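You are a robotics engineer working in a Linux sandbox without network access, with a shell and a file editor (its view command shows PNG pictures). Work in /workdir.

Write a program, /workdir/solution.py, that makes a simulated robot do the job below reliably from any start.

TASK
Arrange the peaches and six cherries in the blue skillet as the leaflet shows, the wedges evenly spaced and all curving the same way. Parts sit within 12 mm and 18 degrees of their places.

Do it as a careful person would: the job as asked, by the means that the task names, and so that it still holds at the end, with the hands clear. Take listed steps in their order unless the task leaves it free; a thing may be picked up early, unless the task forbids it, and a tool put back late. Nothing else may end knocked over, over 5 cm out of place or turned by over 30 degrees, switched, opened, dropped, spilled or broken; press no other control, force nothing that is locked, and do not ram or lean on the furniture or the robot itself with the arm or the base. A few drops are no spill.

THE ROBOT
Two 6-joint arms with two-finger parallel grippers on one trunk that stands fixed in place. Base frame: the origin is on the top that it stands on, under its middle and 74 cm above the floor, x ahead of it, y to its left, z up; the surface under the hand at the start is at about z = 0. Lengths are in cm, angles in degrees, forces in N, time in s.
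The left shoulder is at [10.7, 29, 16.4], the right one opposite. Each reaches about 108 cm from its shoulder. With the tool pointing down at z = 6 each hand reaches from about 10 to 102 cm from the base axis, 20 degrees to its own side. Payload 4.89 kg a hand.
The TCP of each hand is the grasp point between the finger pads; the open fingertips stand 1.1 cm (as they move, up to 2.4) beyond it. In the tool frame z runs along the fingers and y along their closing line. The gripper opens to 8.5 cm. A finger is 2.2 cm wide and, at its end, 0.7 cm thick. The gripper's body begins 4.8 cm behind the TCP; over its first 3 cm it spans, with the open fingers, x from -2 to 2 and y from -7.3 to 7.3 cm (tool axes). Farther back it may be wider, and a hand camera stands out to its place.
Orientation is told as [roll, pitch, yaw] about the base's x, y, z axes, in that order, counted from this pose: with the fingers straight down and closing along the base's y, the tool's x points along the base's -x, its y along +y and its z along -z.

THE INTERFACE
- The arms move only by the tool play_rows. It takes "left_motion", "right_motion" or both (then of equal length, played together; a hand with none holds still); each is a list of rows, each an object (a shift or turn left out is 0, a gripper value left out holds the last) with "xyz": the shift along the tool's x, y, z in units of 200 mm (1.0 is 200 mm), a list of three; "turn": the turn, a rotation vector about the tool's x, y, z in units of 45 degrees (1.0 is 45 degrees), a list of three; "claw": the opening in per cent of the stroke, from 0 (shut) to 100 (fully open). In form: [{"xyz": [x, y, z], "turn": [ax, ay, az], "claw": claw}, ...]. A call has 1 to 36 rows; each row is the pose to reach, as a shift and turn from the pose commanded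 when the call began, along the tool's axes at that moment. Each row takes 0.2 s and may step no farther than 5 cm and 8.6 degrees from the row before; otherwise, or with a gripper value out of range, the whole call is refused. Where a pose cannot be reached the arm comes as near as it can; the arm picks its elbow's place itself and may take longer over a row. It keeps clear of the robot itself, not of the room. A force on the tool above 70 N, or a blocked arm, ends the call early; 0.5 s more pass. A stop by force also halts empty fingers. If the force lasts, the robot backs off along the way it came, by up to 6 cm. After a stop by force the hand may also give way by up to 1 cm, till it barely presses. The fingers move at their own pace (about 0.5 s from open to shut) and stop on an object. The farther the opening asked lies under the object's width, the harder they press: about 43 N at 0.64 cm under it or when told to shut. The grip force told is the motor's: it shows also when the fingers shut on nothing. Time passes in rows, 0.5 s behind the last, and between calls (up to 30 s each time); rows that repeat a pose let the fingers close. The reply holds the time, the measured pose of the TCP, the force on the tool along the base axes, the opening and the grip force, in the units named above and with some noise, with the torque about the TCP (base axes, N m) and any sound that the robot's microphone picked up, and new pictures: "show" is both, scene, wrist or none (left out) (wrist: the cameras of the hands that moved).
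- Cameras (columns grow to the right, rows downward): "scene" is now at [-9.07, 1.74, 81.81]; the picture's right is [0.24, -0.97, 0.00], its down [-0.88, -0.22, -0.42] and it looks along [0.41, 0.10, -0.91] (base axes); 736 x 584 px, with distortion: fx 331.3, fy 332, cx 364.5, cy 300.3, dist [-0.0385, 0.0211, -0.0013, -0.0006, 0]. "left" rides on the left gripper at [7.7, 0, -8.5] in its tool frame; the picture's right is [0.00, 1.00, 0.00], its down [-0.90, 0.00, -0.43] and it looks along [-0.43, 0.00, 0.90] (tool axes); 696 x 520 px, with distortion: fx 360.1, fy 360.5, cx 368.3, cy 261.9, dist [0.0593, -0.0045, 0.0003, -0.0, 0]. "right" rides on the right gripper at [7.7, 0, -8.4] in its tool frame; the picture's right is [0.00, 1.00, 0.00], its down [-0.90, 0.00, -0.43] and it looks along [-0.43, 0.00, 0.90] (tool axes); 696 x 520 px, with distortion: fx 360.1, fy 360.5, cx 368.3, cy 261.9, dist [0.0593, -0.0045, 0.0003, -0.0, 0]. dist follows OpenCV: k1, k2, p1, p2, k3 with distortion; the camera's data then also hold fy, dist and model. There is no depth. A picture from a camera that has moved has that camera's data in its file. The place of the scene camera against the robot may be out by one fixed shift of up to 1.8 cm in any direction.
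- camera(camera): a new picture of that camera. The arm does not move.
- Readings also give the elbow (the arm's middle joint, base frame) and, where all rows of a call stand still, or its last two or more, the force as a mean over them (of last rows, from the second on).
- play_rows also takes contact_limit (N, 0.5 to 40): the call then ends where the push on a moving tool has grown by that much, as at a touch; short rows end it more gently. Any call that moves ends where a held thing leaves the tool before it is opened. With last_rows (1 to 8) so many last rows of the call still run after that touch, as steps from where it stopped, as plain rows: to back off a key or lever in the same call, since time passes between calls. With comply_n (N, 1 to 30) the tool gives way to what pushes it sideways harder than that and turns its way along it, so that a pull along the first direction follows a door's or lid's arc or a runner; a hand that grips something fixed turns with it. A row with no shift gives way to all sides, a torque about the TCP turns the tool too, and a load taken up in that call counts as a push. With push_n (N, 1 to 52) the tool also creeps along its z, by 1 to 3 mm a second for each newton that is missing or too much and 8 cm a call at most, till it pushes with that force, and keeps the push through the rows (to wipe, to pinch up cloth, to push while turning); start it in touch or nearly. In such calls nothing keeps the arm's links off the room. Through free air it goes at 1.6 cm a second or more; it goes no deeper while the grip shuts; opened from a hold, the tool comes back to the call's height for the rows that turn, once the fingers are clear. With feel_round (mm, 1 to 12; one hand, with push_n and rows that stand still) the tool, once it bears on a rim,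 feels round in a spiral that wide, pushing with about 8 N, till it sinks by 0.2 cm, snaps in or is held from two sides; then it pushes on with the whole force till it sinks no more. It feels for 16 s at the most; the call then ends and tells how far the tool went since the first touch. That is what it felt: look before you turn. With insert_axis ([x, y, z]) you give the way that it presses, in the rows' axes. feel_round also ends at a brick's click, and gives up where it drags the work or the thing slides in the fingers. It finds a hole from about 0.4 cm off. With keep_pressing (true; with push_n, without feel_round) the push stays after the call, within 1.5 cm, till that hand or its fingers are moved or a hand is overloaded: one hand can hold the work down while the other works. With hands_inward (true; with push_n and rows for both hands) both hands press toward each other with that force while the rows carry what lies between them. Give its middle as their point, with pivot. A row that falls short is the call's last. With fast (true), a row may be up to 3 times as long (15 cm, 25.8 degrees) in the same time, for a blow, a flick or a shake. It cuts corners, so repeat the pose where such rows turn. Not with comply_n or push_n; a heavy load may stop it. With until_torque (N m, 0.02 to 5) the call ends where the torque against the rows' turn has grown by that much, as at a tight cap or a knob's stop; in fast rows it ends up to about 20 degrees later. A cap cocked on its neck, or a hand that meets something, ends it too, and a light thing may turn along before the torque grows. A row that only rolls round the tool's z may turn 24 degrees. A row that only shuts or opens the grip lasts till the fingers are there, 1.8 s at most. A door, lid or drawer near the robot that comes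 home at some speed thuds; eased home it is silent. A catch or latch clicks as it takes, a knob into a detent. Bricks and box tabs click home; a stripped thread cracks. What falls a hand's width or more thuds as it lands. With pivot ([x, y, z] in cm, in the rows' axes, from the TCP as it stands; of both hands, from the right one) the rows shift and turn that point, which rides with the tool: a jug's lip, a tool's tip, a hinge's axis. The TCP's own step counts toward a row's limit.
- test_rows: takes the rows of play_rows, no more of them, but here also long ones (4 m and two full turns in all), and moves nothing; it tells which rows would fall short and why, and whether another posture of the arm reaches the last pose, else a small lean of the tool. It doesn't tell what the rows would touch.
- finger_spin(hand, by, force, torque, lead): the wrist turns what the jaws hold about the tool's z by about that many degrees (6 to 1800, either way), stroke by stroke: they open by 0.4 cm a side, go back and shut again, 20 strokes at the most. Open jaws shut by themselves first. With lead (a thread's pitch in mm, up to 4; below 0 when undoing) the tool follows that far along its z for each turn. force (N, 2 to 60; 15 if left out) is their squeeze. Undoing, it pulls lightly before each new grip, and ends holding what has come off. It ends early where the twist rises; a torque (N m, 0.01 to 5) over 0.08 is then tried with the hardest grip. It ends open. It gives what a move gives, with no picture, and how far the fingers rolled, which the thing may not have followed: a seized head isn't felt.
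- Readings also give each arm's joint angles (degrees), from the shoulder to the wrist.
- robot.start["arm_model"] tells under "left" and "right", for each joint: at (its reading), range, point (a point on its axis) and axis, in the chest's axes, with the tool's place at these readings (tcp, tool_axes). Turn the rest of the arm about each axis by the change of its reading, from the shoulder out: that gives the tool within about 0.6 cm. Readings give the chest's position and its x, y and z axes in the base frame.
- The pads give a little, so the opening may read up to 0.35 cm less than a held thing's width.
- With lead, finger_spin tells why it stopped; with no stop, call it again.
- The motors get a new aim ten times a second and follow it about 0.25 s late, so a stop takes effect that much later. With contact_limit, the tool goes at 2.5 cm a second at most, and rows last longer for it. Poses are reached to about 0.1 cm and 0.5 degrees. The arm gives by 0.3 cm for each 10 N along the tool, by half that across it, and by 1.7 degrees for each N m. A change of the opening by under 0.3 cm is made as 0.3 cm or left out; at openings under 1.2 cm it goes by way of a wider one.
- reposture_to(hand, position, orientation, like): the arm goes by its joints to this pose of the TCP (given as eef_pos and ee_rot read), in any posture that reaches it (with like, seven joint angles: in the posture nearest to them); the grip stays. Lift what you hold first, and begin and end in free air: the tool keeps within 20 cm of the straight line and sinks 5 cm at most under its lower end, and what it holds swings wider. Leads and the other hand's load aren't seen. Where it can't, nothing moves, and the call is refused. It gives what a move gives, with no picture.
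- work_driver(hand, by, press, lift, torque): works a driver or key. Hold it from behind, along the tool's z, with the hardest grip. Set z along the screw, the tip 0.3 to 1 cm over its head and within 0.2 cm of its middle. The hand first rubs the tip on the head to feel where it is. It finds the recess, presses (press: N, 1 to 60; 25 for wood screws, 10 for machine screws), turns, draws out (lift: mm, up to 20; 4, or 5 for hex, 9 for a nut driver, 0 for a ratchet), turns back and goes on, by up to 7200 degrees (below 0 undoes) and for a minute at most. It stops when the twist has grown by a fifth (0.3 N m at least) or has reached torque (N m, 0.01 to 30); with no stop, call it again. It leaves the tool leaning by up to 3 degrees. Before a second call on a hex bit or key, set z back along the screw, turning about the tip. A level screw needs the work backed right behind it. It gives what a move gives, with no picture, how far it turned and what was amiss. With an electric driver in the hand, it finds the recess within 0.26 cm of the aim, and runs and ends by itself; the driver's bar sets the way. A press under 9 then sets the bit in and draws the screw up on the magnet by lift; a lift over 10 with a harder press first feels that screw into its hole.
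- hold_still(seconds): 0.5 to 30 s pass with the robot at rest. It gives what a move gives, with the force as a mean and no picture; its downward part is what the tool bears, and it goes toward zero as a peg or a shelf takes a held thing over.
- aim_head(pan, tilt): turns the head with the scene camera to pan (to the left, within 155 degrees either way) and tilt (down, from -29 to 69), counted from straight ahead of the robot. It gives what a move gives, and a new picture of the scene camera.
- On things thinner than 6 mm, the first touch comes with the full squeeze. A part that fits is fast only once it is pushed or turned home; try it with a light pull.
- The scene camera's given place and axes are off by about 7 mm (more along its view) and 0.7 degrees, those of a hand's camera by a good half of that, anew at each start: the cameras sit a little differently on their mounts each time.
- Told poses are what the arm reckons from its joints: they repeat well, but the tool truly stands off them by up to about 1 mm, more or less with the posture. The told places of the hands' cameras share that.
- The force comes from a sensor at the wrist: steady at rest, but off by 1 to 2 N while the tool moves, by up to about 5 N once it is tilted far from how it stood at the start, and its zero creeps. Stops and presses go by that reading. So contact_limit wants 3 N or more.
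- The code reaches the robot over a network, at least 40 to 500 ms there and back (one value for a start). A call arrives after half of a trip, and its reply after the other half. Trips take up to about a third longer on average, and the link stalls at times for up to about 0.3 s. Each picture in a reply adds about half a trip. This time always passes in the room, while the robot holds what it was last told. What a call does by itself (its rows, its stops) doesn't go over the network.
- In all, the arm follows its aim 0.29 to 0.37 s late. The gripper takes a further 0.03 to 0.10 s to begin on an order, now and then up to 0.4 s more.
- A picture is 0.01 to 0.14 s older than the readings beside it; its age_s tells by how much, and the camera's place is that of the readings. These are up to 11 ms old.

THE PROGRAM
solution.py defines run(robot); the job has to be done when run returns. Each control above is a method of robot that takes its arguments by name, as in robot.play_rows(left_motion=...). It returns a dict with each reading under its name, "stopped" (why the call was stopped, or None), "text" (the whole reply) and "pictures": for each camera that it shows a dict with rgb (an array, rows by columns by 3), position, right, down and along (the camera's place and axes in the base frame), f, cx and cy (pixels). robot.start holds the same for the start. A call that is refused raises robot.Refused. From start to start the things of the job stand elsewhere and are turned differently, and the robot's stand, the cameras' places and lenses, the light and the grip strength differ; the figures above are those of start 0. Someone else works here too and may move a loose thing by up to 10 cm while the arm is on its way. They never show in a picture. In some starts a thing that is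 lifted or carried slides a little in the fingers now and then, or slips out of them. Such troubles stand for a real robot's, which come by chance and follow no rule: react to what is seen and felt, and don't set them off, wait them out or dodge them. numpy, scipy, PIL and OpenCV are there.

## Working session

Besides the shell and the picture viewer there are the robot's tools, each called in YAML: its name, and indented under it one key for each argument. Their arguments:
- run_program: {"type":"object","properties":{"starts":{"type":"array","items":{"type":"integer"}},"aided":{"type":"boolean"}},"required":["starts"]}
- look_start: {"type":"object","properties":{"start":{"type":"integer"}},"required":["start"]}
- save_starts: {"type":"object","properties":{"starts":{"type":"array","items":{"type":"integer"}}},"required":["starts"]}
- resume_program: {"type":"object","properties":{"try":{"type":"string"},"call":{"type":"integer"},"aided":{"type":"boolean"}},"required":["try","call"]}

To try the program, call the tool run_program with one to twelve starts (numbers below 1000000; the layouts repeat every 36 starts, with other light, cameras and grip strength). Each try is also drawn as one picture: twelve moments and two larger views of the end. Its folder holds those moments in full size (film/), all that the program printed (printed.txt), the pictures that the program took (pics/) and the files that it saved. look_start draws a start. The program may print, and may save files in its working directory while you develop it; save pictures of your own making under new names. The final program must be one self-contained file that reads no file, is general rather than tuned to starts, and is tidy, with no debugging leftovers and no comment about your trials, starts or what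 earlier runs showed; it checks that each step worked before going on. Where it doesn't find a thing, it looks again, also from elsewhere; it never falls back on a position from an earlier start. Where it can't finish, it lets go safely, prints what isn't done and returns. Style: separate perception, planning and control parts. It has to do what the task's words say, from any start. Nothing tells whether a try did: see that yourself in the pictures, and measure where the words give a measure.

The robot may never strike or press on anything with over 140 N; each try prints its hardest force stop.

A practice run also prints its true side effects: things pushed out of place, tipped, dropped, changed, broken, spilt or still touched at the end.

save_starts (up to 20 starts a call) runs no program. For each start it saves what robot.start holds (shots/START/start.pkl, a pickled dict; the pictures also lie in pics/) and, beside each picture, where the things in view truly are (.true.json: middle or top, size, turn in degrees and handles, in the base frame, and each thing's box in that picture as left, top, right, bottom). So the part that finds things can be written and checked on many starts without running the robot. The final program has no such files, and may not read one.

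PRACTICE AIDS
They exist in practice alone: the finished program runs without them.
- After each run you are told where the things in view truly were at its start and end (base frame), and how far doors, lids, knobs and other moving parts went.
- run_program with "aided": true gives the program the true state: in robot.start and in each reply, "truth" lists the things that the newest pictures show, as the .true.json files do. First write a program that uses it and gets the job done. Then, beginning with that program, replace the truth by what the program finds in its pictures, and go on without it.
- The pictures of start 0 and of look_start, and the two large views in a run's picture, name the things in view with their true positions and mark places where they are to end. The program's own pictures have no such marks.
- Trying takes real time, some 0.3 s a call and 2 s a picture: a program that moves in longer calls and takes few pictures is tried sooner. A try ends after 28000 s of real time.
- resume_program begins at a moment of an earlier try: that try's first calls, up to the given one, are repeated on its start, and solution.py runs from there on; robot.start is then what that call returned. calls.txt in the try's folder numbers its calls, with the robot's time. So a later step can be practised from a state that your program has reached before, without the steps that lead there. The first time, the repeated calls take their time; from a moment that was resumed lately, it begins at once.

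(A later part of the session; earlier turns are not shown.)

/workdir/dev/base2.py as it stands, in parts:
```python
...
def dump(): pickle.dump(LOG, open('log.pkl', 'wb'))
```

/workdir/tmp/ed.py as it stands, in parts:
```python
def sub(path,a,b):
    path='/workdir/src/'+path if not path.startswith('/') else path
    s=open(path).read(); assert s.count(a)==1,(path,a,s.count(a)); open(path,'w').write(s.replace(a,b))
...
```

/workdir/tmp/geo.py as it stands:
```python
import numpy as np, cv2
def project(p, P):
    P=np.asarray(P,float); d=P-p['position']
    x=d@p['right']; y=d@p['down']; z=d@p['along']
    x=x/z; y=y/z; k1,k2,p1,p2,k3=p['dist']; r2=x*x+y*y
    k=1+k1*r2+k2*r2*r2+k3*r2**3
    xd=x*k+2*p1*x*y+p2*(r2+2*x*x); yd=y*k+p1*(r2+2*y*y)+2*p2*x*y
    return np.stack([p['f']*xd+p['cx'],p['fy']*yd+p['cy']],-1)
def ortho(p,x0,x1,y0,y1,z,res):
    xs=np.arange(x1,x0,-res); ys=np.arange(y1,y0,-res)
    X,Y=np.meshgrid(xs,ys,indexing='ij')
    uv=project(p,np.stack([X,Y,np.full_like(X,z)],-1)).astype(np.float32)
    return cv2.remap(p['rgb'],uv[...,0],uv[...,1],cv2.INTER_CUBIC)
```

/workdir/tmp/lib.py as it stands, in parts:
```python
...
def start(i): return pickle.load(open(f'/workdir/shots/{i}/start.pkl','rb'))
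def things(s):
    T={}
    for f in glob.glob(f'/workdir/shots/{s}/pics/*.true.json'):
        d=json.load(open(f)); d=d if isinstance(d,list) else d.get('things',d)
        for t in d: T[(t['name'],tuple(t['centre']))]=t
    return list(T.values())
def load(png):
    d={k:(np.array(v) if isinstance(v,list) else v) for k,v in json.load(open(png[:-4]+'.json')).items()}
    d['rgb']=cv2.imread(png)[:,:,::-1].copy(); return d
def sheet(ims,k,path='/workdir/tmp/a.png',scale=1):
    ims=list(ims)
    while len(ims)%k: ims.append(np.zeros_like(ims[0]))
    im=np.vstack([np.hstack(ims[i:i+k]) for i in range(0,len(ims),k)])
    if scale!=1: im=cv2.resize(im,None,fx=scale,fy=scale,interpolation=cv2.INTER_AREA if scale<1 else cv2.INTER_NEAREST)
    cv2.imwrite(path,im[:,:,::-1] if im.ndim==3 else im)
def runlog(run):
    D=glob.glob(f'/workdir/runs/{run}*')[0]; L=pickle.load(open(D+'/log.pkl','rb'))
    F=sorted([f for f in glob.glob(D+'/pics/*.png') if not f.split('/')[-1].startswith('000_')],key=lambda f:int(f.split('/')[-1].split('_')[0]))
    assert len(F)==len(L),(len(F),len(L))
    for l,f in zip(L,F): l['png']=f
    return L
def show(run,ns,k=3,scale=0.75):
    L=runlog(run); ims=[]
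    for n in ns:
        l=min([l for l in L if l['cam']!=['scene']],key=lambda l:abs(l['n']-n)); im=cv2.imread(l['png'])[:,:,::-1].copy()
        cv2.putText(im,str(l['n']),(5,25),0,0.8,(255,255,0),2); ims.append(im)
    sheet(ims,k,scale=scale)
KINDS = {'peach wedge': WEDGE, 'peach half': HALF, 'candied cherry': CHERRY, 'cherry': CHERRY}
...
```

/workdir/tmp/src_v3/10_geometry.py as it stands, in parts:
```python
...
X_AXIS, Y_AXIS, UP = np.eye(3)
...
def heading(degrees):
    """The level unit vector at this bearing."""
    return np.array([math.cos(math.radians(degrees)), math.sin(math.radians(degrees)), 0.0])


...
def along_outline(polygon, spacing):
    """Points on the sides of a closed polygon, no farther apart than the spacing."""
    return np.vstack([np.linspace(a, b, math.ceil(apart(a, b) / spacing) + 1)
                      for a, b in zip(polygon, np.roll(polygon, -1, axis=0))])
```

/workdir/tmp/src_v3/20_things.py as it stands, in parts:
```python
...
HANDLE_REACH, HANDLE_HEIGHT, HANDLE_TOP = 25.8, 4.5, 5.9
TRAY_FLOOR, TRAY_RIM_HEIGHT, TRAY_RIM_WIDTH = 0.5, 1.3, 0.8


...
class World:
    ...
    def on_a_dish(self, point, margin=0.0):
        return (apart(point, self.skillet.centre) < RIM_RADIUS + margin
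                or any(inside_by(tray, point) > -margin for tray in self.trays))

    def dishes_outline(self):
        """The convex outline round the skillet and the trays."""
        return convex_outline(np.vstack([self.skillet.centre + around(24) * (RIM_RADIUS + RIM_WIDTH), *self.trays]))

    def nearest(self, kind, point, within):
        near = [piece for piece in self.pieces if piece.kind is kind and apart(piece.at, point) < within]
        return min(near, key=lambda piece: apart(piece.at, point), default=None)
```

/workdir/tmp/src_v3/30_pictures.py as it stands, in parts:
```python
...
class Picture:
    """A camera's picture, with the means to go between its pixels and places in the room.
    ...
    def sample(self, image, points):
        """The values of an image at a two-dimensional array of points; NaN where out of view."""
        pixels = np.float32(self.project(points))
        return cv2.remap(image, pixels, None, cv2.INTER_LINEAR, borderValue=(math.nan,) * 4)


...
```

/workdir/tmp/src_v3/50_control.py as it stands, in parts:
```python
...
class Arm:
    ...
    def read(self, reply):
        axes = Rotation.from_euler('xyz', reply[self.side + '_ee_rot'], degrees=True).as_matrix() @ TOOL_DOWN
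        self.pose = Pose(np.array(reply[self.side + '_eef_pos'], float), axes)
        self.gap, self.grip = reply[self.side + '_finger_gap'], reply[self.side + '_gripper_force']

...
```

```bash
cd /workdir && cat dev/harness.py tmp/build.sh tmp/mk.sh tmp/tr.sh && cat tmp/lib.py tmp/ed.py && ls dev tmp runs shots | head -220
```

```text
# ---- dev harness
import pickle, time as _time, traceback
np.set_printoptions(precision=2, suppress=True, linewidth=200)
DEV = {'truth': [], 'n': 0, 'time': 0, 'log': [], 'depth': 0}
SEED = 0
_TR = open('trace.txt', 'w')
def trace(*a):
    print('%4d %6.1f' % (DEV['n'], DEV['time']), ' ' * DEV['depth'], *a, file=_TR, flush=True)
INJECT = {'peach wedge': 0.0, 'cherry': 0.0, 'peach half': 0.0}
def inject(kw):
    s = 'left' if 'left_motion' in kw else 'right'; arm = getattr(DEV['job'], s); rows = kw[s + '_motion']
    far = np.linalg.norm(np.array(rows[-1]['xyz'])) > 0.4
    if arm.load and far and 'contact_limit' not in kw and arm.aim.p[2] > 10 and DEV['rng'].random() < INJECT[arm.load.name] and DEV['drops'] < 7:
        k = int(len(rows) * DEV['rng'].uniform(0.1, 1.0)); DEV['drops'] += 1
        for row in rows[k:]: row['claw'] = 100 * (arm.load.held_gap + 0.8) / 8.5
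        trace('INJECTED DROP', k, len(rows))
class Spy:
    def __init__(self, robot):
        DEV['rng'] = np.random.default_rng(int(robot.start['pictures']['scene']['rgb'].sum()) + SEED); DEV['drops'] = 0
        self.r = robot; self.start = robot.start; self.Refused = robot.Refused
    def __getattr__(self, name):
        def call(**kw):
            DEV['n'] += 1
            if name == 'play_rows': inject(kw)
            r = getattr(self.r, name)(**kw)
            DEV['time'] = r.get('time', DEV['time'])
            if r.get('pictures'):
                DEV['truth'] = r.get('truth', [])
                job = DEV.get('job')
                DEV['log'].append(dict(n=DEV['n'], cam=list(r['pictures']), truth=r.get('truth'), arms=job and {a.side: dict(misfit=a.misfit, white=a.white, p=a.pose.p, R=a.pose.R, gap=a.gap, load=a.load and a.load.name) for a in (job.left, job.right)},
                    world=job and job.world and dict(centre=job.world.skillet.centre, handle=job.world.skillet.handle, trays=list(job.world.trays), pieces=[(p.kind.name, p.at, p.yaw, p.roll, p.pitch, p.propped) for p in job.world.pieces])))
            if name == 'play_rows':
                s = 'left' if 'left_motion' in kw else 'right'
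                trace('.', s[0], len(kw[s + '_motion']), np.array(r[s + '_eef_pos']), 'gap %.2f grip %.1f F' % (r[s + '_finger_gap'], r[s + '_gripper_force']), np.array(r[s + '_wrist_force']), (r['stopped'] or '')[:90], r.get('sound', ''))
            elif name == 'test_rows' and 'fall short' in r['text']:
                trace('?', r['text'][:130])
            return r
        return call
def _short(x):
    if isinstance(x, Piece): return '%s%s/%.0f' % (x.kind.name[-5:], x.at, wrap(x.yaw)) + ('' if x.lies_flat else ' roll %.0f pitch %.0f %s' % (x.roll, x.pitch, 'propped' * x.propped))
    if isinstance(x, Stance): return '[%s s%d t%d c%.1f]' % (_short(x.piece), x.hold.spin, x.hold.tilt, x.cost)
    if isinstance(x, Stroke): return 'S[%s tilt %.0f len %.1f -> %s]' % (x.poses[1].p - x.poses[1].back * 2.4, math.degrees(math.acos(min(1, x.poses[0].back[2]))), apart(x.poses[1].p, x.poses[2].p), _short(x.outcome))
    if isinstance(x, Arm): return x.side
    if isinstance(x, Pose): return 'P%s' % x.p
    if isinstance(x, (list, tuple)): return '<%d>' % len(x) if len(x) > 3 else '(' + ' '.join(map(_short, x)) + ')'
    if isinstance(x, (Picture, World)): return ''
    if isinstance(x, Kind): return x.name
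    if isinstance(x, float): return '%.2f' % x
    return str(x)[:70]
def _err(p):
    c = [t for t in DEV['truth'] or [] if KINDS.get(t['name']) is p.kind and apart(t['centre'], p.at) < 2.5]
    t = min(c, key=lambda t: apart(t['centre'], p.at), default=None)
    return t and 'err %.2f %.0f tilt %.0f z %.1f' % (apart(t['centre'], p.at), wrap(p.yaw - t['yaw']) * (p.kind is WEDGE), t.get('tilt', 0), t['centre'][2])
def _wrap(cls, name):
    f = getattr(cls, name, None)
    if f is None: return
    def g(self, *a, **k):
        trace(name, *map(_short, a)); DEV['depth'] += 1
        try:
            r = f(self, *a, **k)
            if isinstance(r, Piece): trace('->', _short(r), _err(r))
            elif r is False: trace('-> False')
            return r
        except Trouble as e:
            trace('TROUBLE', e); raise
        finally: DEV['depth'] -= 1
    setattr(cls, name, g)
for _n in [n for n, v in vars(Job).items() if callable(v) and n not in ('__init__', 'use', 'arm_at', 'sort_out', 'clear_hands', 'places', 'go_on', 'view', 'two_views', 'note_pieces')]: _wrap(Job, _n)
for _n in ('take', 'put', 'stroke'): _wrap(Arm, _n)
_init = Job.__init__
def _init2(self, robot): DEV['job'] = self; _init(self, robot)
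Job.__init__ = _init2
KINDS = {'peach wedge': WEDGE, 'peach half': HALF, 'candied cherry': CHERRY}
_note = Job.note_pieces
def _note2(self, pictures):
    old = list(self.world.pieces); _note(self, pictures)
    for p in self.world.pieces:
        if p in old: continue
        trace('  seen', _short(p), _err(p))
    trace('  count', dict(Counter(p.kind.name for p in self.world.pieces)))
Job.note_pieces = _note2
_run = run
def run(robot):
    t0 = _time.time()
    try: _run(Spy(robot))
    except Trouble as e: print('TROUBLE', e)
    finally:
        job = DEV['job']
        pickle.dump(DEV['log'], open('log.pkl', 'wb'))
        if job.world: print('skillet', job.world.skillet.centre[:2], '%.1f' % job.world.skillet.handle, 'real %.0f' % (_time.time() - t0), 'cpu %.0f' % _time.process_time(), 'drops', DEV['drops'])
#!/bin/bash
# usage: build.sh [python lines to append]
cd /workdir; cat src/*.py dev/harness.py > solution.py; [ -n "$1" ] && echo -e "$1" >> solution.py; python3 -m pyflakes solution.py 2>/dev/null; python3 -c "compile(open('solution.py').read(),'s','exec')"
#!/bin/bash
# usage: mk.sh dev/eNN.py "extra lines"
cd /workdir; cat src/*.py $1 > solution.py; echo -e "$2" >> solution.py; python3 -c "compile(open('solution.py').read(),'s','exec')"
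#!/bin/bash
# usage: tr.sh run from to  : condensed trace
awk -v a=${2:-0} -v b=${3:-99999} '$1>=a && $1<=b' /workdir/runs/$1/trace.txt | grep -v -E '^ *[0-9]+ +[0-9.]+ +(\. |\? |seen .*(err 0\.[0-2]. -?[0-3] tilt (25|0) |None$)|count|measure_|look_over|take_stock|look_again|advance|bring|take |put |stroke|-> False|fetch|free )' | awk '{ $2=""; print }' | uniq -f1 | cut -c1-170
import glob,pickle,json,sys,time
exec(''.join(open(f).read() for f in sorted(glob.glob('/workdir/src/*.py'))))
np.set_printoptions(precision=2,suppress=True,linewidth=200)
def start(i): return pickle.load(open(f'/workdir/shots/{i}/start.pkl','rb'))
def things(s):
    T={}
    for f in glob.glob(f'/workdir/shots/{s}/pics/*.true.json'):
        d=json.load(open(f)); d=d if isinstance(d,list) else d.get('things',d)
        for t in d: T[(t['name'],tuple(t['centre']))]=t
    return list(T.values())
def load(png):
    d={k:(np.array(v) if isinstance(v,list) else v) for k,v in json.load(open(png[:-4]+'.json')).items()}
    d['rgb']=cv2.imread(png)[:,:,::-1].copy(); return d
def sheet(ims,k,path='/workdir/tmp/a.png',scale=1):
    ims=list(ims)
    while len(ims)%k: ims.append(np.zeros_like(ims[0]))
    im=np.vstack([np.hstack(ims[i:i+k]) for i in range(0,len(ims),k)])
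    if scale!=1: im=cv2.resize(im,None,fx=scale,fy=scale,interpolation=cv2.INTER_AREA if scale<1 else cv2.INTER_NEAREST)
    cv2.imwrite(path,im[:,:,::-1] if im.ndim==3 else im)
def runlog(run):
    D=glob.glob(f'/workdir/runs/{run}*')[0]; L=pickle.load(open(D+'/log.pkl','rb'))
    F=sorted([f for f in glob.glob(D+'/pics/*.png') if not f.split('/')[-1].startswith('000_')],key=lambda f:int(f.split('/')[-1].split('_')[0]))
    assert len(F)==len(L),(len(F),len(L))
    for l,f in zip(L,F): l['png']=f
    return L
def show(run,ns,k=3,scale=0.75):
    L=runlog(run); ims=[]
    for n in ns:
        l=min([l for l in L if l['cam']!=['scene']],key=lambda l:abs(l['n']-n)); im=cv2.imread(l['png'])[:,:,::-1].copy()
        cv2.putText(im,str(l['n']),(5,25),0,0.8,(255,255,0),2); ims.append(im)
    sheet(ims,k,scale=scale)
KINDS = {'peach wedge': WEDGE, 'peach half': HALF, 'candied cherry': CHERRY, 'cherry': CHERRY}
def cases(run):
    L=runlog(run); last=L[-1]['arms']
    for l in L:
        side=l['cam'][0]
        if side=='scene' or not l['world'] or l['arms'][side]['misfit'] is None: continue
        a=l['arms'][side]; w=l['world']
        world=World(Skillet(w['centre'],w['handle']),w['trays'],[Piece(KINDS[n],*r) for n,*r in w['pieces']])
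        pic=Picture(load(l['png']),a['misfit'],a['white']); pic.hand=a['p']+fingertip_corners(a['R'],a['gap']+0.6); T=[]
        if a['load']: pic.hand=np.vstack([pic.hand+a['R']@[s,0,1] for s in (-3,3)])
        for t in l['truth'] or []:
            if t['name'] in KINDS:
                k=KINDS[t['name']]; c=np.array(t['centre'],float); rest={WEDGE:0.6,HALF:1.2,CHERRY:0.8}[k]
                p=Piece(k,c-UP*rest,t['yaw']); p.t=t; T.append(p)
        yield l,pic,world,T
def sil(pic,piece):
    m=np.zeros(pic.rgb.shape[:2],np.uint8); px=pic.project(piece.surface)
    for a,b in zip(px,px[1:]): cv2.fillConvexPoly(m,cv2.convexHull(np.int32(np.vstack([a,b])*16)),1,cv2.LINE_8,4)
    return m
def sub(path,a,b):
    path='/workdir/src/'+path if not path.startswith('/') else path
    s=open(path).read(); assert s.count(a)==1,(path,a,s.count(a)); open(path,'w').write(s.replace(a,b))
def between(path,a,b,new):
    path='/workdir/src/'+path if not path.startswith('/') else path
    s=open(path).read(); i=s.index(a); j=s.index(b,i) if b else len(s); open(path,'w').write(s[:i]+new+s[j:])
dev:
aided.py
base.py
base2.py
core.py
e1.py
e10.py
e11.py
e12.py
e13.py
e14.py
e15.py
e16.py
e17.py
e18.py
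e19.py
e2.py
e20.py
e21.py
e22.py
e23.py
e24.py
e25.py
e26.py
e27.py
e28.py
e29.py
e3.py
e30.py
e31.py
e32.py
e33.py
e34.py
e35.py
e36.py
e37.py
e4.py
e5.py
e6.py
e7.py
e8.py
e9.py
harness.py

runs:
002_start1
004_start0
005_start0
006_start0
007_start0
007_start3
007_start4
008_start4
009_start0
009_start13
010_start0
010_start13
010_start15
011_start0
011_start15
012_start0
013_start0
014_start0
014_start15
015_start0
015_start13
015_start15
015_start26
016_start0
016_start15
017_start0
018_start15
019_start0
019_start15
020_start34
021_start0
021_start34
022_start0
022_start15
022_start49
023_start0
023_start15
023_start49
024_start0
024_start49
025_start0
026_start0
026_start49
027_start0
027_start49
028_start0
029_start19
029_start34
029_start7
030_start13
031_start0
031_start13
032_start13
032_start15
032_start26
033_start1
033_start2
033_start5
034_start2
035_start13
036_start13
037_start13
038_start13
039_start13
040_start13
041_start19
041_start2
041_start21
041_start33
041_start34
041_start35
042_start0
042_start13
042_start15
043_start0
043_start13
043_start15
044_start13
044_start15
045_start0
045_start13
045_start15
046_start13
046_start15
046_start21

shots:
0
1
10
11
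12
13
14
15
16
17
18
19
2
20
21
22
23
24
25
26
27
28
29
3
30
31
32
33
34
35
4
5
6
7
8
9

tmp:
R.pkl
S.pkl
S2.pkl
a.png
b.png
ba.py
build.sh
c1.py
c2.py
c3.py
c4.py
cal_031_start0_left.pkl
cal_031_start0_right.pkl
cal_031_start13_left.pkl
cal_031_start13_right.pkl
col.py
ed.py
g1.py
g2.py
geo.py
k1.py
k2.py
k3.py
kin.py
leaf.py
lib.py
m_left_0.png
m_left_1.png
m_left_2.png
m_right_0.png
m_right_1.png
m_right_2.png
m_scene_0.png
m_scene_1.png
m_scene_2.png
m_scene_3.png
m_scene_4.png
m_scene_5.png
mk.sh
montage.py
n1.py
o1.txt
o2.txt
o_0.png
o_1.png
p1.py
p15.py
p2.py
p3.py
p4.py
```

```bash
cd /workdir && cat tmp/k2.py tmp/n1.py && cat dev/e36.py 2>/dev/null | head -120
```

```text
exec(open('/workdir/tmp/lib.py').read())
rows=[]
for s in range(36):
    T=things(s); W=[t for t in T if t['name']=='peach wedge']
    st=start(s); k=Kinematics(st['arm_model']['left'],np.array(st['chest position']))
    out=[]
    for t in sorted(W,key=lambda t:apart(t['centre'],k.base)):
        p=Piece(WEDGE,np.array(t['centre'])-UP*0.6,t['yaw'])
        l=max(k.leeway_down_to(grasp_pose(p,h,3)) for h in WEDGE_HOLDS)
        if l<1.5: out.append('%.0f/%.0f:%.1f'%(apart(p.at,k.base),wrap(p.yaw+90-bearing(p.at-k.base)),l))
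    print(s,len(W),k.base[:2],*out)
exec(open('/workdir/tmp/lib.py').read())
def make(s):
    S=start(s); pic=Picture(S['pictures']['scene']); T=things(s)
    c=spot_skillet(pic); h=find_handle(pic,c) or 0
    W=[t for t in T if 'wedge' in t['name']]
    P=[Piece(WEDGE,np.array(t['centre'])-UP*0.6,t['yaw']) for t in W]
    xy=np.float32([p.at[:2] for p in P]); (cx,cy),(a,b),ang=cv2.minAreaRect(xy)
    if a<b: a,b,ang=b,a,ang+90
    tray=np.column_stack([cv2.boxPoints(((cx,cy),(30,19.5),ang)),np.zeros(4)])
    return S,World(Skillet(c,h),[tray],P)
if __name__=='__main__':
  for s in map(int,sys.argv[1:]):
    S,W=make(s); K=Kinematics(S['arm_model']['left'],np.array(S['chest position']))
    ok=lambda p: K.leeway_down_to(p)>0
    t=time.time(); n=0; print('start',s,len(W.pieces))
    while W.pieces and n<15:
        pl=Planner(W,K,ok)
        can=[p for p in W.pieces if any(pl.pick_stance(p,h) for h in WEDGE_HOLDS)]
        if can: W.pieces.remove(can[0]); continue
        for p in sorted(W.pieces,key=lambda p:pl.shortfall(p,p)):
            t0=time.time(); st=pl.nudge(p,0.2)
            print('  ',p.at[:2],'%.0f r %.1f short %.1f'%(p.yaw,apart(p.at,K.base),pl.shortfall(p,p)), st and ('->',st.outcome.at[:2]-p.at[:2],round(st.outcome.yaw-p.yaw),round(pl.shortfall(st.outcome,p),1),'len %.1f'%apart(st.poses[1].p,st.poses[2].p), 'tilt %.0f'%math.degrees(math.acos(st.poses[0].back[2])), (turn(UP,-p.yaw)@(st.poses[1].p-st.poses[1].back*2.4-p.at))[:2]),'%.1fs'%(time.time()-t0))
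            if st: W.pieces[W.pieces.index(p)]=st.outcome; n+=1; break
        else: print('  STUCK'); break
    print('  pushes',n,'time %.0f'%(time.time()-t))

import json
np.set_printoptions(precision=2, suppress=True)
def cage_pose(piece,tilt,beta,gap,dx,h,dy):
    R=tool_axes(piece.yaw,tilt,piece.yaw+beta)
    middle=piece.at+dy*heading(piece.yaw+90)+dx*heading(piece.yaw)-R[:,2]*fingertip(gap)
    return Pose(np.append(middle[:2],piece.at[2]+h-fingertip_corners(R,gap)[:,2].min()),R)
def run(robot):
    rng=np.random.default_rng(int(robot.start['left_eef_pos'][0]*100)+SEED)
    L=Arm(robot,'left'); R=Arm(robot,'right')
    R.move([hover(R.aim,33)]); R.travel(R.rest); L.move([hover(L.aim,30)])
    D=[]; last=[]; mid=np.array([38,35,0.])
    for rnd in range(ROUNDS+1):
        L.travel(Pose(mid*[1,1,0]+UP*28,tool_axes(0)),6.5)
        W=[t for t in robot.camera(camera='left')['truth'] if t['name']=='peach wedge']
        for d in last:
            t=min(W,key=lambda t:apart(t['centre'],d['c'])); d['after']=t['tilt']; d['moved']=((turn(UP,-d['yaw'])@(np.array(t['centre'])-d['c']))[:2]*[-d['s'],1]).round(1).tolist(); d['turned']=wrap(t['yaw']-d['yaw'])
        json.dump(D,open('D.json','w')); last=[]
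        if rnd==ROUNDS: break
        mid=np.mean([t['centre'] for t in W],axis=0)
        for n,t in enumerate(W):
            if not 23<t['tilt']<27 or sorted(apart(o['centre'],t['centre']) for o in W)[1]<4.5 or (n+rnd//2)%2: continue
            c=np.array(t['centre']); piece=Piece(WEDGE,c-UP*0.6,t['yaw'])
            P=sample(rng); s=-1 if t['yaw']>-18 else 1
            roll=P['tilt']*math.sin(math.radians(P['beta'])); gap=2.35-0.029*roll+P['slack']; dy=0.1+roll*0.008
            beta=P['beta'] if s<0 else 180-P['beta']; dx=-s*P['dx']; wide=2.35-0.029*roll+1.35
            d=dict(P,c=c.tolist(),yaw=t['yaw'],s=s,gap=gap); pose=cage_pose(piece,P['tilt'],beta,wide,dx,P['h'],dy)
            try:
                L.move([hover(L.aim,7.5),hover(pose,7.5),pose.raised(2.5)],wide)
                if not L.move([pose],step=0.4,contact=3): raise Trouble('met')
                L.jaws(gap); d['grip']=L.grip
                way=[cage_pose(replace(piece,yaw=piece.yaw+a),P['tilt'],beta,gap,dx,P['h'],dy) for a in np.linspace(0,s*P['turn'],math.ceil(P['turn']/5)+1)]
                if not L.move(way,contact=4): d['trouble']='contact'
                d['grip2']=L.grip
                L.move([L.aim.raised(0.35)],wide); L.move([L.aim.raised(1),L.aim.raised(3)])
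            except Trouble as e:
                d['trouble']=str(e)[:60]; L.move([L.aim.raised(3)],3.6)
            D.append(d); last.append(d)
    print(len(D))
```

```bash
cd /workdir && cat dev/e37.py | head -60; python3 tmp/k2.py; python3 - <<'E'
exec(open('/workdir/tmp/lib.py').read())
ims=[start(s)['pictures']['scene']['rgb'] for s in (0,21,33,19)]
sheet(ims,2)
E
```

```text
np.set_printoptions(precision=2, suppress=True)
def run(robot):
    L=Arm(robot,'left'); R=Arm(robot,'right')
    R.move([hover(R.aim,33)]); R.travel(R.rest); L.move([hover(L.aim,30)])
    mid=np.array([38,33,0.]); count=0; hold=WEDGE_HOLDS[0]
    for rnd in range(ROUNDS):
        L.travel(Pose(mid*[1,1,0]+UP*28,tool_axes(0)),6.5)
        W=[t for t in robot.camera(camera='left')['truth'] if t['name']=='peach wedge' and t['centre'][1]>14]
        for t in W:
            if not 23<t['tilt']<27 or sorted([apart(o['centre'],t['centre']) for o in W]+[9])[1]<4.5: continue
            piece=Piece(WEDGE,np.array(t['centre'])-UP*0.6,t['yaw']); st=Stance(piece,hold,grasp_pose(piece,hold,3.0),0)
            if L.kinematics.leeway_down_to(st.pose)<1: continue
            mode=MODES[count%len(MODES)]; count+=1; G=[]
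            try:
                L.travel(hover(st.pose),3.0); L.take(st); A=L.aim; G.append('%.2f/%.0f'%(L.gap,L.grip)); t0=robot.hold_still(seconds=0.5)['time']
                B=A.shifted(np.array([4,-18,0.])); 
                for k in range(4):
                    if mode=='still': way=[A]*24
                    if mode=='fast': way=spaced(A,[B,A,B,A,B,A],4.7)
                    if mode=='slow': way=spaced(A,[B,A],1.55)
                    if mode=='spin': way=[Pose(A.p,turn(UP,-a)@A.R) for a in list(range(8,97,8))+list(range(88,-1,-8))]
                    r=robot.play_rows(**L.rows(way)); L.read(r); G.append('%.2f/%.0f'%(L.gap,L.grip))
                    if r['stopped'] or L.grip<1:
                        L.aim=L.pose; G.append('%.1fs'%(r['time']-t0)); raise Trouble('LOST '+(r['stopped'] or '')[:70])
                L.put(st); print(mode,*G)
            except Trouble as e:
                print(mode,*G,e); L.load=None; L.rise()
0 10 [ 5.99 42.  ]
1 10 [ 6. 42.] 24/103:0.6 26/113:-0.2
2 9 [ 6.01 42.02] 19/98:-3.3 21/102:-2.2 23/125:-3.9 26/133:-2.8 34/127:1.3
3 10 [ 6.01 42.01] 28/121:-0.4 31/127:-0.0
4 10 [ 6.01 42.  ] 23/101:0.1 24/103:0.3 26/124:-1.7 29/132:-1.7
5 9 [ 6.   42.01] 22/113:-2.7 24/115:-1.1 27/134:-2.7 31/140:-2.1
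6 10 [ 5.97 42.  ] 24/102:0.6 26/104:1.0 28/124:-1.0 31/131:-0.7
7 9 [ 6.   41.99] 18/131:-10.0 21/133:-8.3 24/97:1.1 26/120:-1.3 26/150:-4.2 28/122:-0.6 30/154:-4.5 32/130:-0.3 36/145:-0.3
8 10 [ 6.01 41.99] 25/103:1.0 27/112:0.2
9 10 [ 6.   42.01] 24/104:0.1 26/121:-1.4 29/120:-0.1 32/138:-1.3 36/142:0.5
10 10 [ 6.   41.99] 19/96:-3.4 20/76:0.2 20/101:-2.7 22/124:-4.3 26/133:-2.9 33/127:1.1
11 10 [ 5.99 41.99] 19/96:-4.2 20/116:-6.1 22/119:-3.3 26/138:-3.4 29/111:1.4 30/143:-3.1 36/137:1.5
12 10 [ 5.99 41.99] 24/100:0.8 25/103:1.0 28/123:-1.0 31/130:-0.7
13 10 [ 6. 42.]
14 10 [ 6. 42.] 22/98:0.3 23/100:0.4 25/122:-1.8 28/130:-1.9
15 10 [ 6.   41.99]
16 10 [ 6. 42.] 21/104:-2.0 23/123:-3.0 26/123:-1.6 30/141:-2.9 34/144:-1.2
17 10 [ 6.01 42.  ] 26/116:-0.7 28/124:-1.0
18 9 [ 6.   41.99] 21/98:-1.1 22/101:-0.1 24/124:-2.1 28/132:-2.3
19 10 [ 6.   42.01] 16/87:-6.2 16/105:-8.1 17/60:-0.1 25/104:0.7
20 10 [ 6.   41.98] 24/105:0.0 26/116:-0.7
21 9 [ 6.01 42.01] 17/120:-10.0 20/124:-8.4 24/144:-6.2 25/112:-0.2 28/115:0.2 28/149:-4.4 31/124:0.1 34/140:-0.5
22 10 [ 6.   41.98] 22/100:-0.1 23/103:0.1 26/125:-2.0 29/132:-2.0
23 10 [ 6.   41.99] 19/91:-3.6 19/106:-4.5 20/66:1.4
24 10 [ 6. 42.] 19/107:-5.5 21/126:-7.1 24/127:-2.5 28/144:-3.8 29/117:0.6 33/148:-2.6
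25 10 [ 6.   41.99] 22/89:0.4 22/93:0.2 23/116:-1.7 26/125:-2.0
26 10 [ 6.01 41.99] 26/111:-0.0 28/127:-1.3 32/124:0.6 36/141:0.2
27 10 [ 6.02 42.  ] 21/92:-0.1 22/111:-1.9 24/112:-0.7 27/133:-2.5 31/137:-1.8
28 9 [ 6. 42.] 20/99:-3.1 20/73:0.6 21/112:-3.9
29 10 [ 6.   41.99] 19/101:-4.7 19/79:-1.5 20/106:-3.5 23/129:-4.8 26/137:-3.3 33/130:0.8
30 8 [ 6.01 42.01] 21/129:-7.8 25/148:-4.3 26/118:-1.0 28/120:-0.3 30/152:-4.5 32/128:-0.1 35/143:-0.3
31 10 [ 6.   42.02] 24/100:0.8 25/102:1.1 27/123:-1.1 30/130:-0.9
32 10 [ 5.99 42.01] 21/79:0.8 21/104:-1.8 23/116:-2.1
33 10 [ 5.99 42.  ] 16/130:-10.0 20/146:-10.0 24/110:-0.6 24/144:-4.9 27/131:-2.6 29/159:-5.4 30/132:-1.4 34/139:-0.3 34/161:-3.1 39/152:0.8
34 10 [ 6. 42.] 16/130:-10.0 20/146:-10.0 24/110:-0.6 25/144:-4.8 27/132:-2.6 29/159:-5.4 30/132:-1.3 34/139:-0.2 35/161:-3.0 39/152:1.0
35 10 [ 6.   42.02] 17/88:-4.5 18/111:-6.5 20/115:-5.3 24/136:-4.7 27/106:1.3 28/143:-3.8 31/119:1.3 34/135:0.4
```

View /workdir/tmp/a.png

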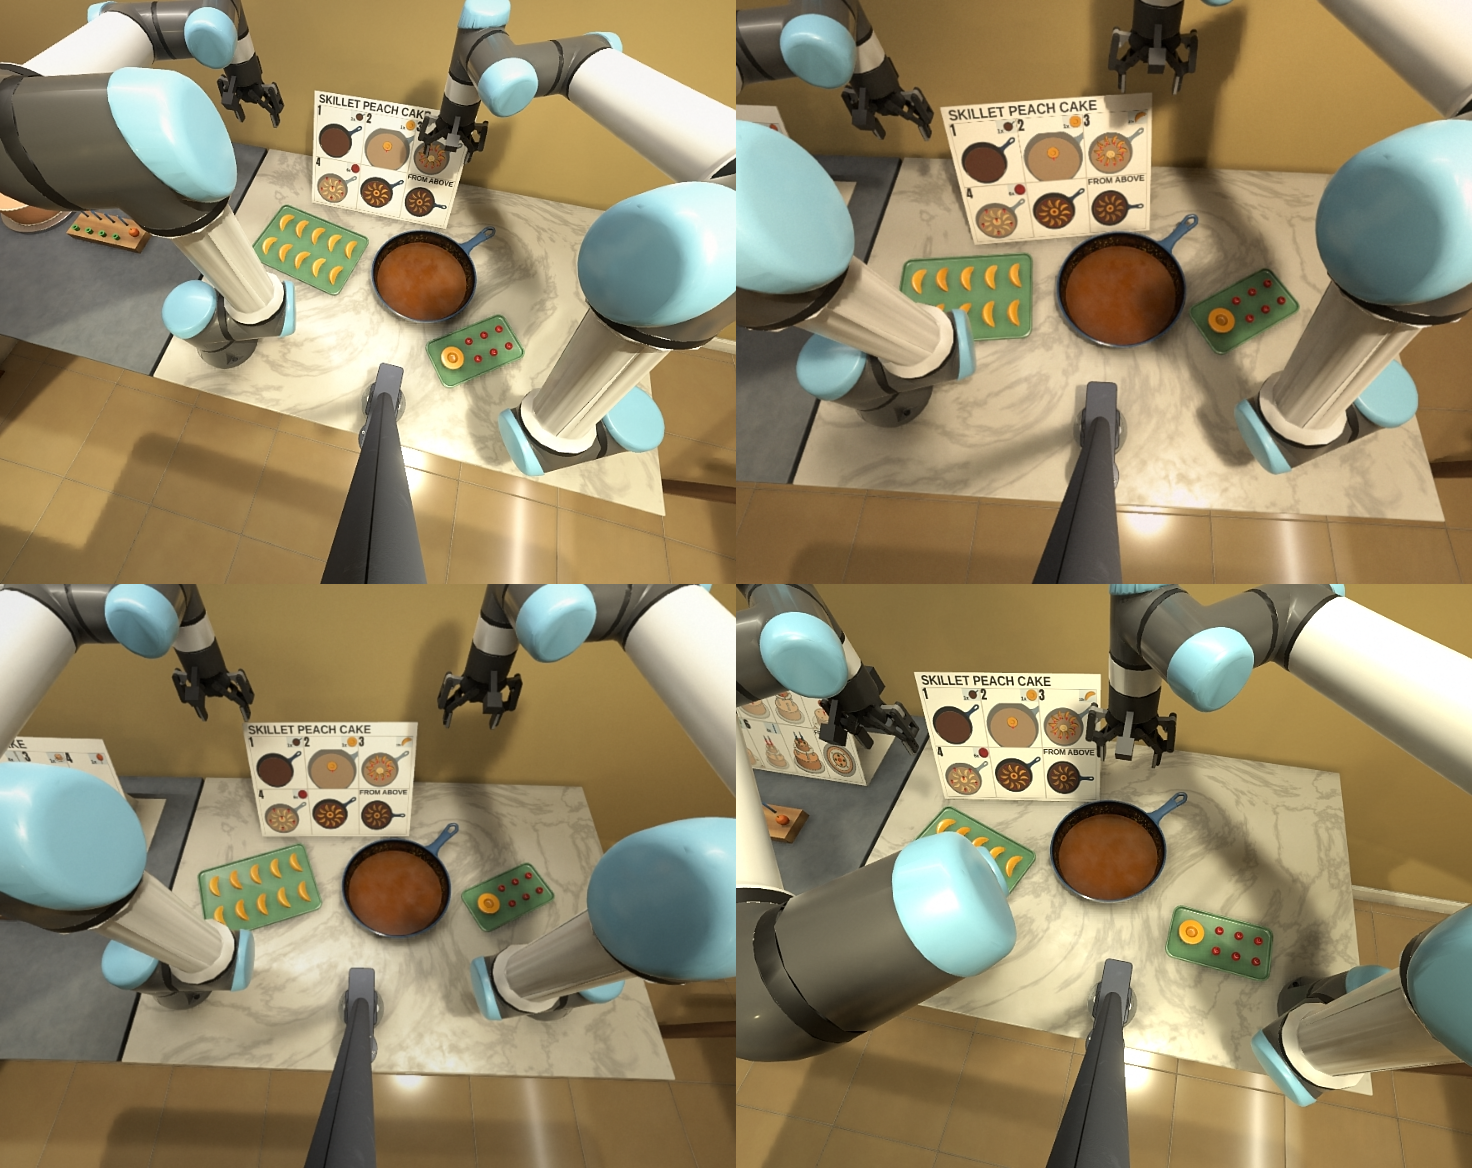

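```bash
cd /workdir && cat > tmp/ed1.py <<'E'
exec(open('/workdir/tmp/ed.py').read())
# ---------------- things
sub('20_things.py','''    def nearest(self, kind, point, within):''','''    def may_hold_fruit(self, point):
        """Whether fruit may have strayed here: near the dishes, but not behind them, where the leaflet shows fruit."""
        outline = self.dishes_outline()
        abreast = min(along_outline(far_side(outline), 1.0, closed=False), key=lambda edge: abs(edge[1] - point[1]))
        return self.on_a_dish(point) or self.on_a_dish(point, STRAYING) and point[0] < abreast[0] + 1

    def nearest(self, kind, point, within):''')
sub('20_things.py','''TRAY_FLOOR, TRAY_RIM_HEIGHT, TRAY_RIM_WIDTH = 0.5, 1.3, 0.8
''','''TRAY_FLOOR, TRAY_RIM_HEIGHT, TRAY_RIM_WIDTH, TRAY_CORNER_RADIUS = 0.5, 1.3, 0.8, 2.0
STRAYING = 12.0  # how far from the dishes fruit is looked for
''')
E
python3 - <<'E'
exec(open('/workdir/tmp/lib.py').read())
L=runlog('041_start19')
print([l['n'] for l in L][:40])
show('041_start19',[30,100,106],k=3,scale=0.9)
E
awk '$1>=100 && $1<=111' runs/041_start19/trace.txt | cut -c1-200
```

```text
[9, 13, 17, 21, 25, 29, 33, 37, 41, 48, 52, 56, 60, 64, 68, 73, 81, 85, 89, 93, 103, 114, 118, 123, 134, 138, 143, 154, 158, 165, 176, 180, 185, 196, 200, 207, 218, 222, 227, 239]
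 100  116.8     fetch left wedge[35.58 50.46  0.5 ]/-25 [wedge[35.58 50.46  0.5 ]/-25 s0 t26 c2.2]
 102  120.7      . l 7 [36.11 51.63 10.94] gap 2.96 grip 0.1 F [-0.5  0.3 -0.8]  
 102  120.7      look_again left wedge[35.58 50.46  0.5 ]/-25
 103  120.7       -> wedge[35.55 50.4   0.5 ]/-26 err 0.05 -0 tilt 25 z 1.1
 103  120.7      take [wedge[35.55 50.4   0.5 ]/-26 s0 t26 c2.2]
 104  124.9       . l 8 [36.12 51.55  3.96] gap 2.96 grip 0.0 F [-0.2  0.2 -0.3]  
 105  127.3       . l 11 [36.15 51.58  3.48] gap 2.96 grip 0.0 F [-0.9  0.1  0.2] stopped in row 8 (left hand): the force on the tool changed by as much as was asked; the c 
 106  128.3       . l 1 [36.17 51.6   3.58] gap 2.96 grip 0.1 F [-0.2  0.4 -0.9]  
 107  129.4       . l 1 [36.14 51.6   3.49] gap 2.24 grip 0.1 F [-0.2  0.5 -1. ]  
 108  130.6       . l 2 [36.16 51.59  3.38] gap 1.84 grip 0.1 F [-0.5  0.3 -1.1]  
 109  131.6       . l 1 [36.13 51.58  3.43] gap 1.52 grip 8.5 F [ 0.2  0.6 -0.3] stopped in row 1 (left hand): the force on the tool passed its limit at 70 N (the readings 
 110  133.4       . l 5 [36.12 51.58 11.03] gap 1.52 grip 8.1 F [-0.8 -0.4 -1.5]  
 110  133.4     deliver left Hold(spin=0, tilt=26, toward=90, cost=0.0) 1 9
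```

View /workdir/tmp/a.png

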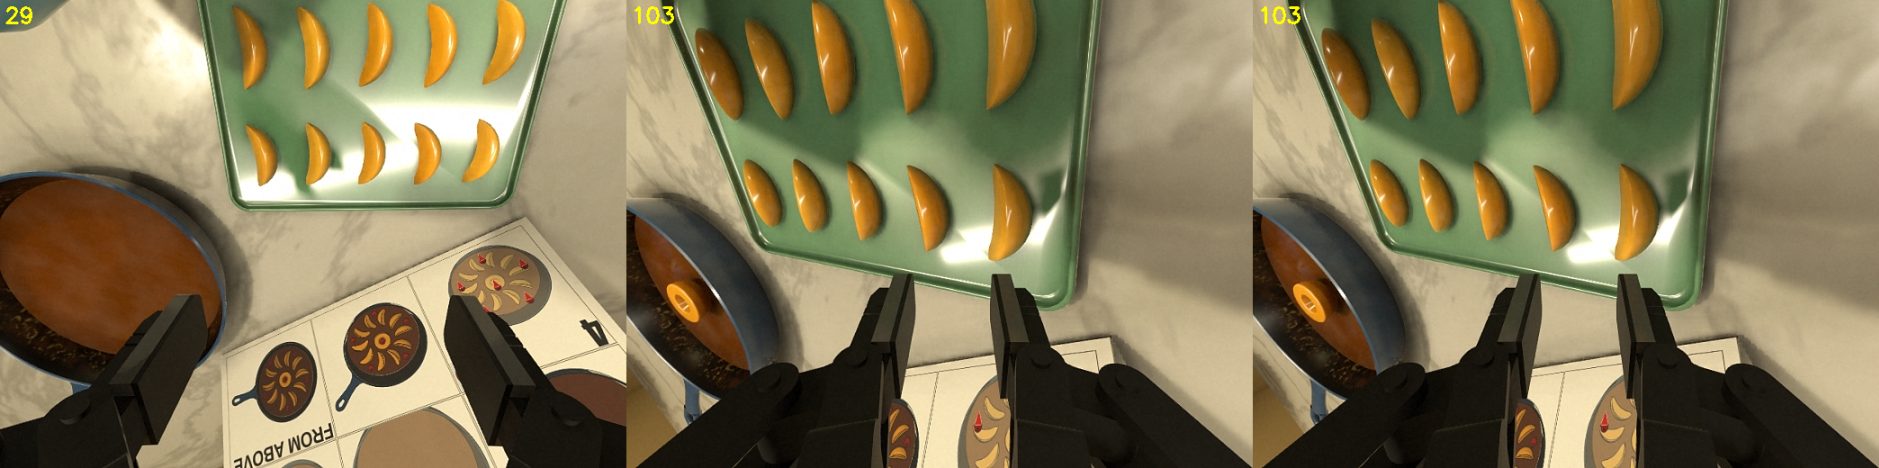

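```bash
cd /workdir && cat tmp/leaf.py | head -30; python3 - <<'E'
exec(open('/workdir/tmp/lib.py').read())
for t in things(19): 
    if 'wedge' not in t['name'] and 'cherry' not in t['name']: print(t)
E
```

```text
import sys; sys.path.insert(0,'/workdir/tmp')
from geo import *
import pickle
from scipy.optimize import minimize
L={t:r['pictures'][s] for t,s,r in pickle.load(open('runs/004_start0/log.pkl','rb'))}
def view(p,x0,yaw,lean,res,u0=-8,u1=8,v0=0,v1=14,y0=1.0):
    a=np.radians(yaw); l=np.radians(lean)
    n=np.array([np.cos(a),np.sin(a),0]); eu=np.array([np.sin(a),-np.cos(a),0]); ev=n*np.sin(l)+np.array([0,0,np.cos(l)])
    U,V=np.meshgrid(np.arange(u0,u1,res),np.arange(v1,v0,-res))
    P=np.array([x0,y0,0])+U[...,None]*eu+V[...,None]*ev
    uv=project(p,P).astype(np.float32)
    return cv2.remap(p['rgb'],uv[...,0],uv[...,1],cv2.INTER_CUBIC)
def cost(x):
    ims=[view(L[k],*x,0.08,-5,6,1,12)[...,0].astype(np.float32) for k in ('leaf1','leaf2','leaf3','skillet_hi')]
    ims=[cv2.GaussianBlur(i,(0,0),SG) for i in ims]
    ims=[(i-i.mean())/i.std() for i in ims]
    return sum(((i-ims[1])**2).mean() for i in ims)
if __name__=='__main__':
    x=[56,0,30]
    for SG in (8,3,1):
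        r=minimize(cost,x,method='Nelder-Mead',options=dict(initial_simplex=np.array(x)+np.vstack([np.zeros(3),np.diag([1,3,3])])))
        x=r.x; print(x,r.fun)
    im=view(L['leaf3'],*x,0.0125,-6,8,1,11.5)
    cv2.imwrite('tmp/a.png',im[:,:,::-1])
{'name': 'peach half', 'centre': [18.3, -14.7, 1.7], 'size': [5.6, 5.6, 2.3], 'yaw': -95.0, 'tilt': 0, 'foot_top_z': [0.5, 2.8]}
```

```bash
cd /workdir && python3 - <<'E'
exec(open('/workdir/tmp/lib.py').read())
from collections import Counter
c=Counter()
for s in range(36):
    for t in things(s): c[t['name']]+=1
print(c)
for s in (0,19,21,33):
    for t in things(s):
        if t['name'] not in KINDS: print(s,t)
E
cat runs/041_start19/printed.txt | tail -20 | cut -c1-400; ls runs/041_start19
```

```text
Counter({'peach wedge': 352, 'candied cherry': 186, 'peach half': 36, 'blue skillet': 1, 'peach cake leaflet': 1})
Trouble: a finger met something at the peach wedge.
Trouble: the jaws did not get the peach wedge.
Trouble: a finger met something at the peach wedge.
Trouble: a finger met something at the peach wedge.
Trouble: a finger met something at the peach wedge.
Trouble: a finger met something at the peach wedge.
Trouble: a finger met something at the peach wedge.
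Trouble: the fingertip met something on its way down.
Trouble: a finger met something at the peach wedge.
Trouble: the peach wedge slipped out of the jaws.
Trouble: the jaws did not get the peach wedge.
solution.py:1176: RuntimeWarning: divide by zero encountered in scalar divide
  swing *= 1 - 360 / np.linalg.norm(swing)
solution.py:1176: RuntimeWarning: invalid value encountered in multiply
  swing *= 1 - 360 / np.linalg.norm(swing)
Trouble: the left hand finds no place to look from.
Trouble: the jaws did not get the peach wedge.
Trouble: the left hand finds no place to look from.
The fruit lies as the leaflet shows.
skillet [34.73  7.01] -42.1 real 3251 cpu 133 drops 0
calls.txt
film
film.png
log.pkl
pics
printed.txt
solution.py
trace.txt
```

```bash
cd /workdir && python3 - <<'E'
exec(open('/workdir/tmp/lib.py').read())
for s in range(36):
    for t in things(s):
        if t['name'] not in KINDS: print(s,t)
import pickle
for r in sorted(glob.glob('runs/*/log.pkl')):
    try: L=pickle.load(open(r,'rb'))
    except Exception: continue
    seen=set()
    for l in L:
        if isinstance(l,dict):
            for t in l.get('truth') or []:
                if 'leaflet' in t['name'] and r not in seen: seen.add(r); print(r,t['centre'],t['size'],t['yaw'],t.get('tilt'))
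E
```

```text
30 {'name': 'blue skillet', 'centre': [39.2, -6.9, 3.0], 'size': [39.5, 27.4, 5.9], 'yaw': -42.0, 'tilt': 0, 'foot_top_z': [0.0, 5.9], 'handles': [[49.4, -16.0, 4.6]]}
34 {'name': 'peach cake leaflet', 'centre': [59.9, 14.6, 13.3], 'size': [42.0, 19.3, 26.5], 'yaw': -89.0, 'tilt': 0, 'foot_top_z': [0.0, 26.5], 'box': [-7, 154, 523, 470]}
runs/030_start13/log.pkl [63.6, 13.9, 13.3] [42.0, 19.3, 26.5] -89.0 0
runs/031_start13/log.pkl [63.6, 13.9, 13.3] [42.0, 19.3, 26.5] -89.0 0
runs/032_start13/log.pkl [63.6, 13.9, 13.3] [42.0, 19.3, 26.5] -89.0 0
runs/033_start1/log.pkl [61.4, 32.5, 13.3] [42.0, 19.3, 26.5] -93.0 0
runs/041_start19/log.pkl [56.9, 34.3, 13.3] [42.0, 19.3, 26.5] -81.0 0
runs/041_start21/log.pkl [53.6, 12.7, 13.3] [42.0, 19.3, 26.5] -82.0 0
runs/041_start33/log.pkl [49.3, 83.0, 13.3] [42.0, 19.3, 26.5] -90.0 0
runs/041_start34/log.pkl [59.9, 14.6, 13.3] [42.0, 19.3, 26.5] -89.0 0
runs/041_start35/log.pkl [59.4, 14.4, 13.3] [42.0, 19.3, 26.5] -89.0 0
```

```bash
cd /workdir && cat > tmp/leaf2.py <<'E'
exec(open('/workdir/tmp/lib.py').read())
# template from start 13, then the pose of the leaflet in all layouts by feature matching
def face(c,yaw,u,v):
    n=heading(yaw+90); e=heading(yaw)
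    return np.array([c[0],c[1],0])-n*9.65+np.multiply.outer(u,e)+np.multiply.outer(v,n*0.38+UP)
S=start(34); pic=Picture(S['pictures']['scene'])
U,V=np.meshgrid(np.arange(-21,21,0.1),np.arange(26.5,0,-0.1))
T=np.nan_to_num(pic.sample(np.float32(pic.rgb),face([59.9,14.6],-89,U,V))).astype(np.uint8)
cv2.imwrite('/workdir/tmp/b.png',T[:,:,::-1])
from scipy.optimize import minimize
g=lambda im:cv2.GaussianBlur(np.float32(im[...,2]),(0,0),3)-cv2.GaussianBlur(np.float32(im[...,2]),(0,0),25)
t=g(T)[::4,::4]; t=(t-t.mean())/t.std(); out={}
for s in range(36):
    pic=Picture(start(s)['pictures']['scene']); im=np.float32(pic.rgb[...,2]); im=cv2.GaussianBlur(im,(0,0),1.5)-cv2.GaussianBlur(im,(0,0),10)
    def cost(x):
        a=np.nan_to_num(pic.sample(im,face(x[:2],x[2],U[::4,::4],V[::4,::4])))
        return -((a-a.mean())/(a.std()+1e-6)*t).mean()
    G=sorted(((cost(x),x) for x in product(np.arange(48,70,2.),np.arange(0,45,2.),(-97,-90,-83))),key=lambda r:r[0])[:3]
    r=min((minimize(cost,x,method='Nelder-Mead') for _,x in G),key=lambda r:r.fun); out[s]=r.x
    print(s,r.x,'%.2f'%r.fun,flush=True)
pickle.dump(out,open('/workdir/tmp/leaflets.pkl','wb'))
E
time python3 tmp/leaf2.py
```

```text
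0 [ 64.58  14.28 -90.61] -0.89
1 [ 64.39  31.68 -93.21] -0.92
2 [ 58.83  22.67 -78.49] -0.89
3 [ 58.15   9.24 -90.74] -0.92
4 [ 57.34   4.97 -91.41] -0.90
5 [ 62.59  24.7  -84.83] -0.89
6 [ 57.18  16.45 -92.99] -0.93
7 [ 60.51   7.49 -90.97] -0.88
8 [ 57.84  23.26 -96.06] -0.81
9 [ 60.38  14.86 -90.64] -0.91
10 [ 62.16  17.46 -96.06] -0.93
11 [ 59.39   9.28 -78.47] -0.91
12 [ 56.56  13.71 -91.  ] -0.90
13 [ 63.13  14.18 -90.16] -0.94
14 [ 61.35  12.71 -89.99] -0.73
15 [ 63.85  27.68 -90.05] -0.86
16 [ 57.51   4.44 -93.18] -0.86
17 [ 60.67  16.76 -93.32] -0.93
18 [ 54.42  10.87 -91.86] -0.83
19 [ 57.67  34.38 -82.52] -0.93
20 [ 59.48  14.06 -96.05] -0.94
21 [ 54.17  14.35 -81.82] -0.94
22 [ 57.98  18.62 -87.4 ] -0.87
23 [ 58.17  17.9  -83.33] -0.78
24 [ 55.83   6.3  -90.58] -0.91
25 [ 56.64  21.5  -87.62] -0.97
26 [ 61.61   9.36 -87.26] -0.90
27 [ 61.14  17.56 -93.31] -0.92
28 [ 59.64  28.52 -87.38] -0.93
29 [ 56.74   4.68 -93.01] -0.95
30 [ 58.29  24.23 -76.97] -0.93
31 [ 62.96  24.97 -88.71] -0.77
32 [ 59.2   13.35 -86.55] -0.93
33 [ 55.37   8.89 -90.36] -0.94
34 [ 59.89  14.6  -89.03] -0.98
35 [ 56.69  16.05 -89.34] -0.94
real	0m22.144s
user	0m22.013s
sys	0m0.114s
```

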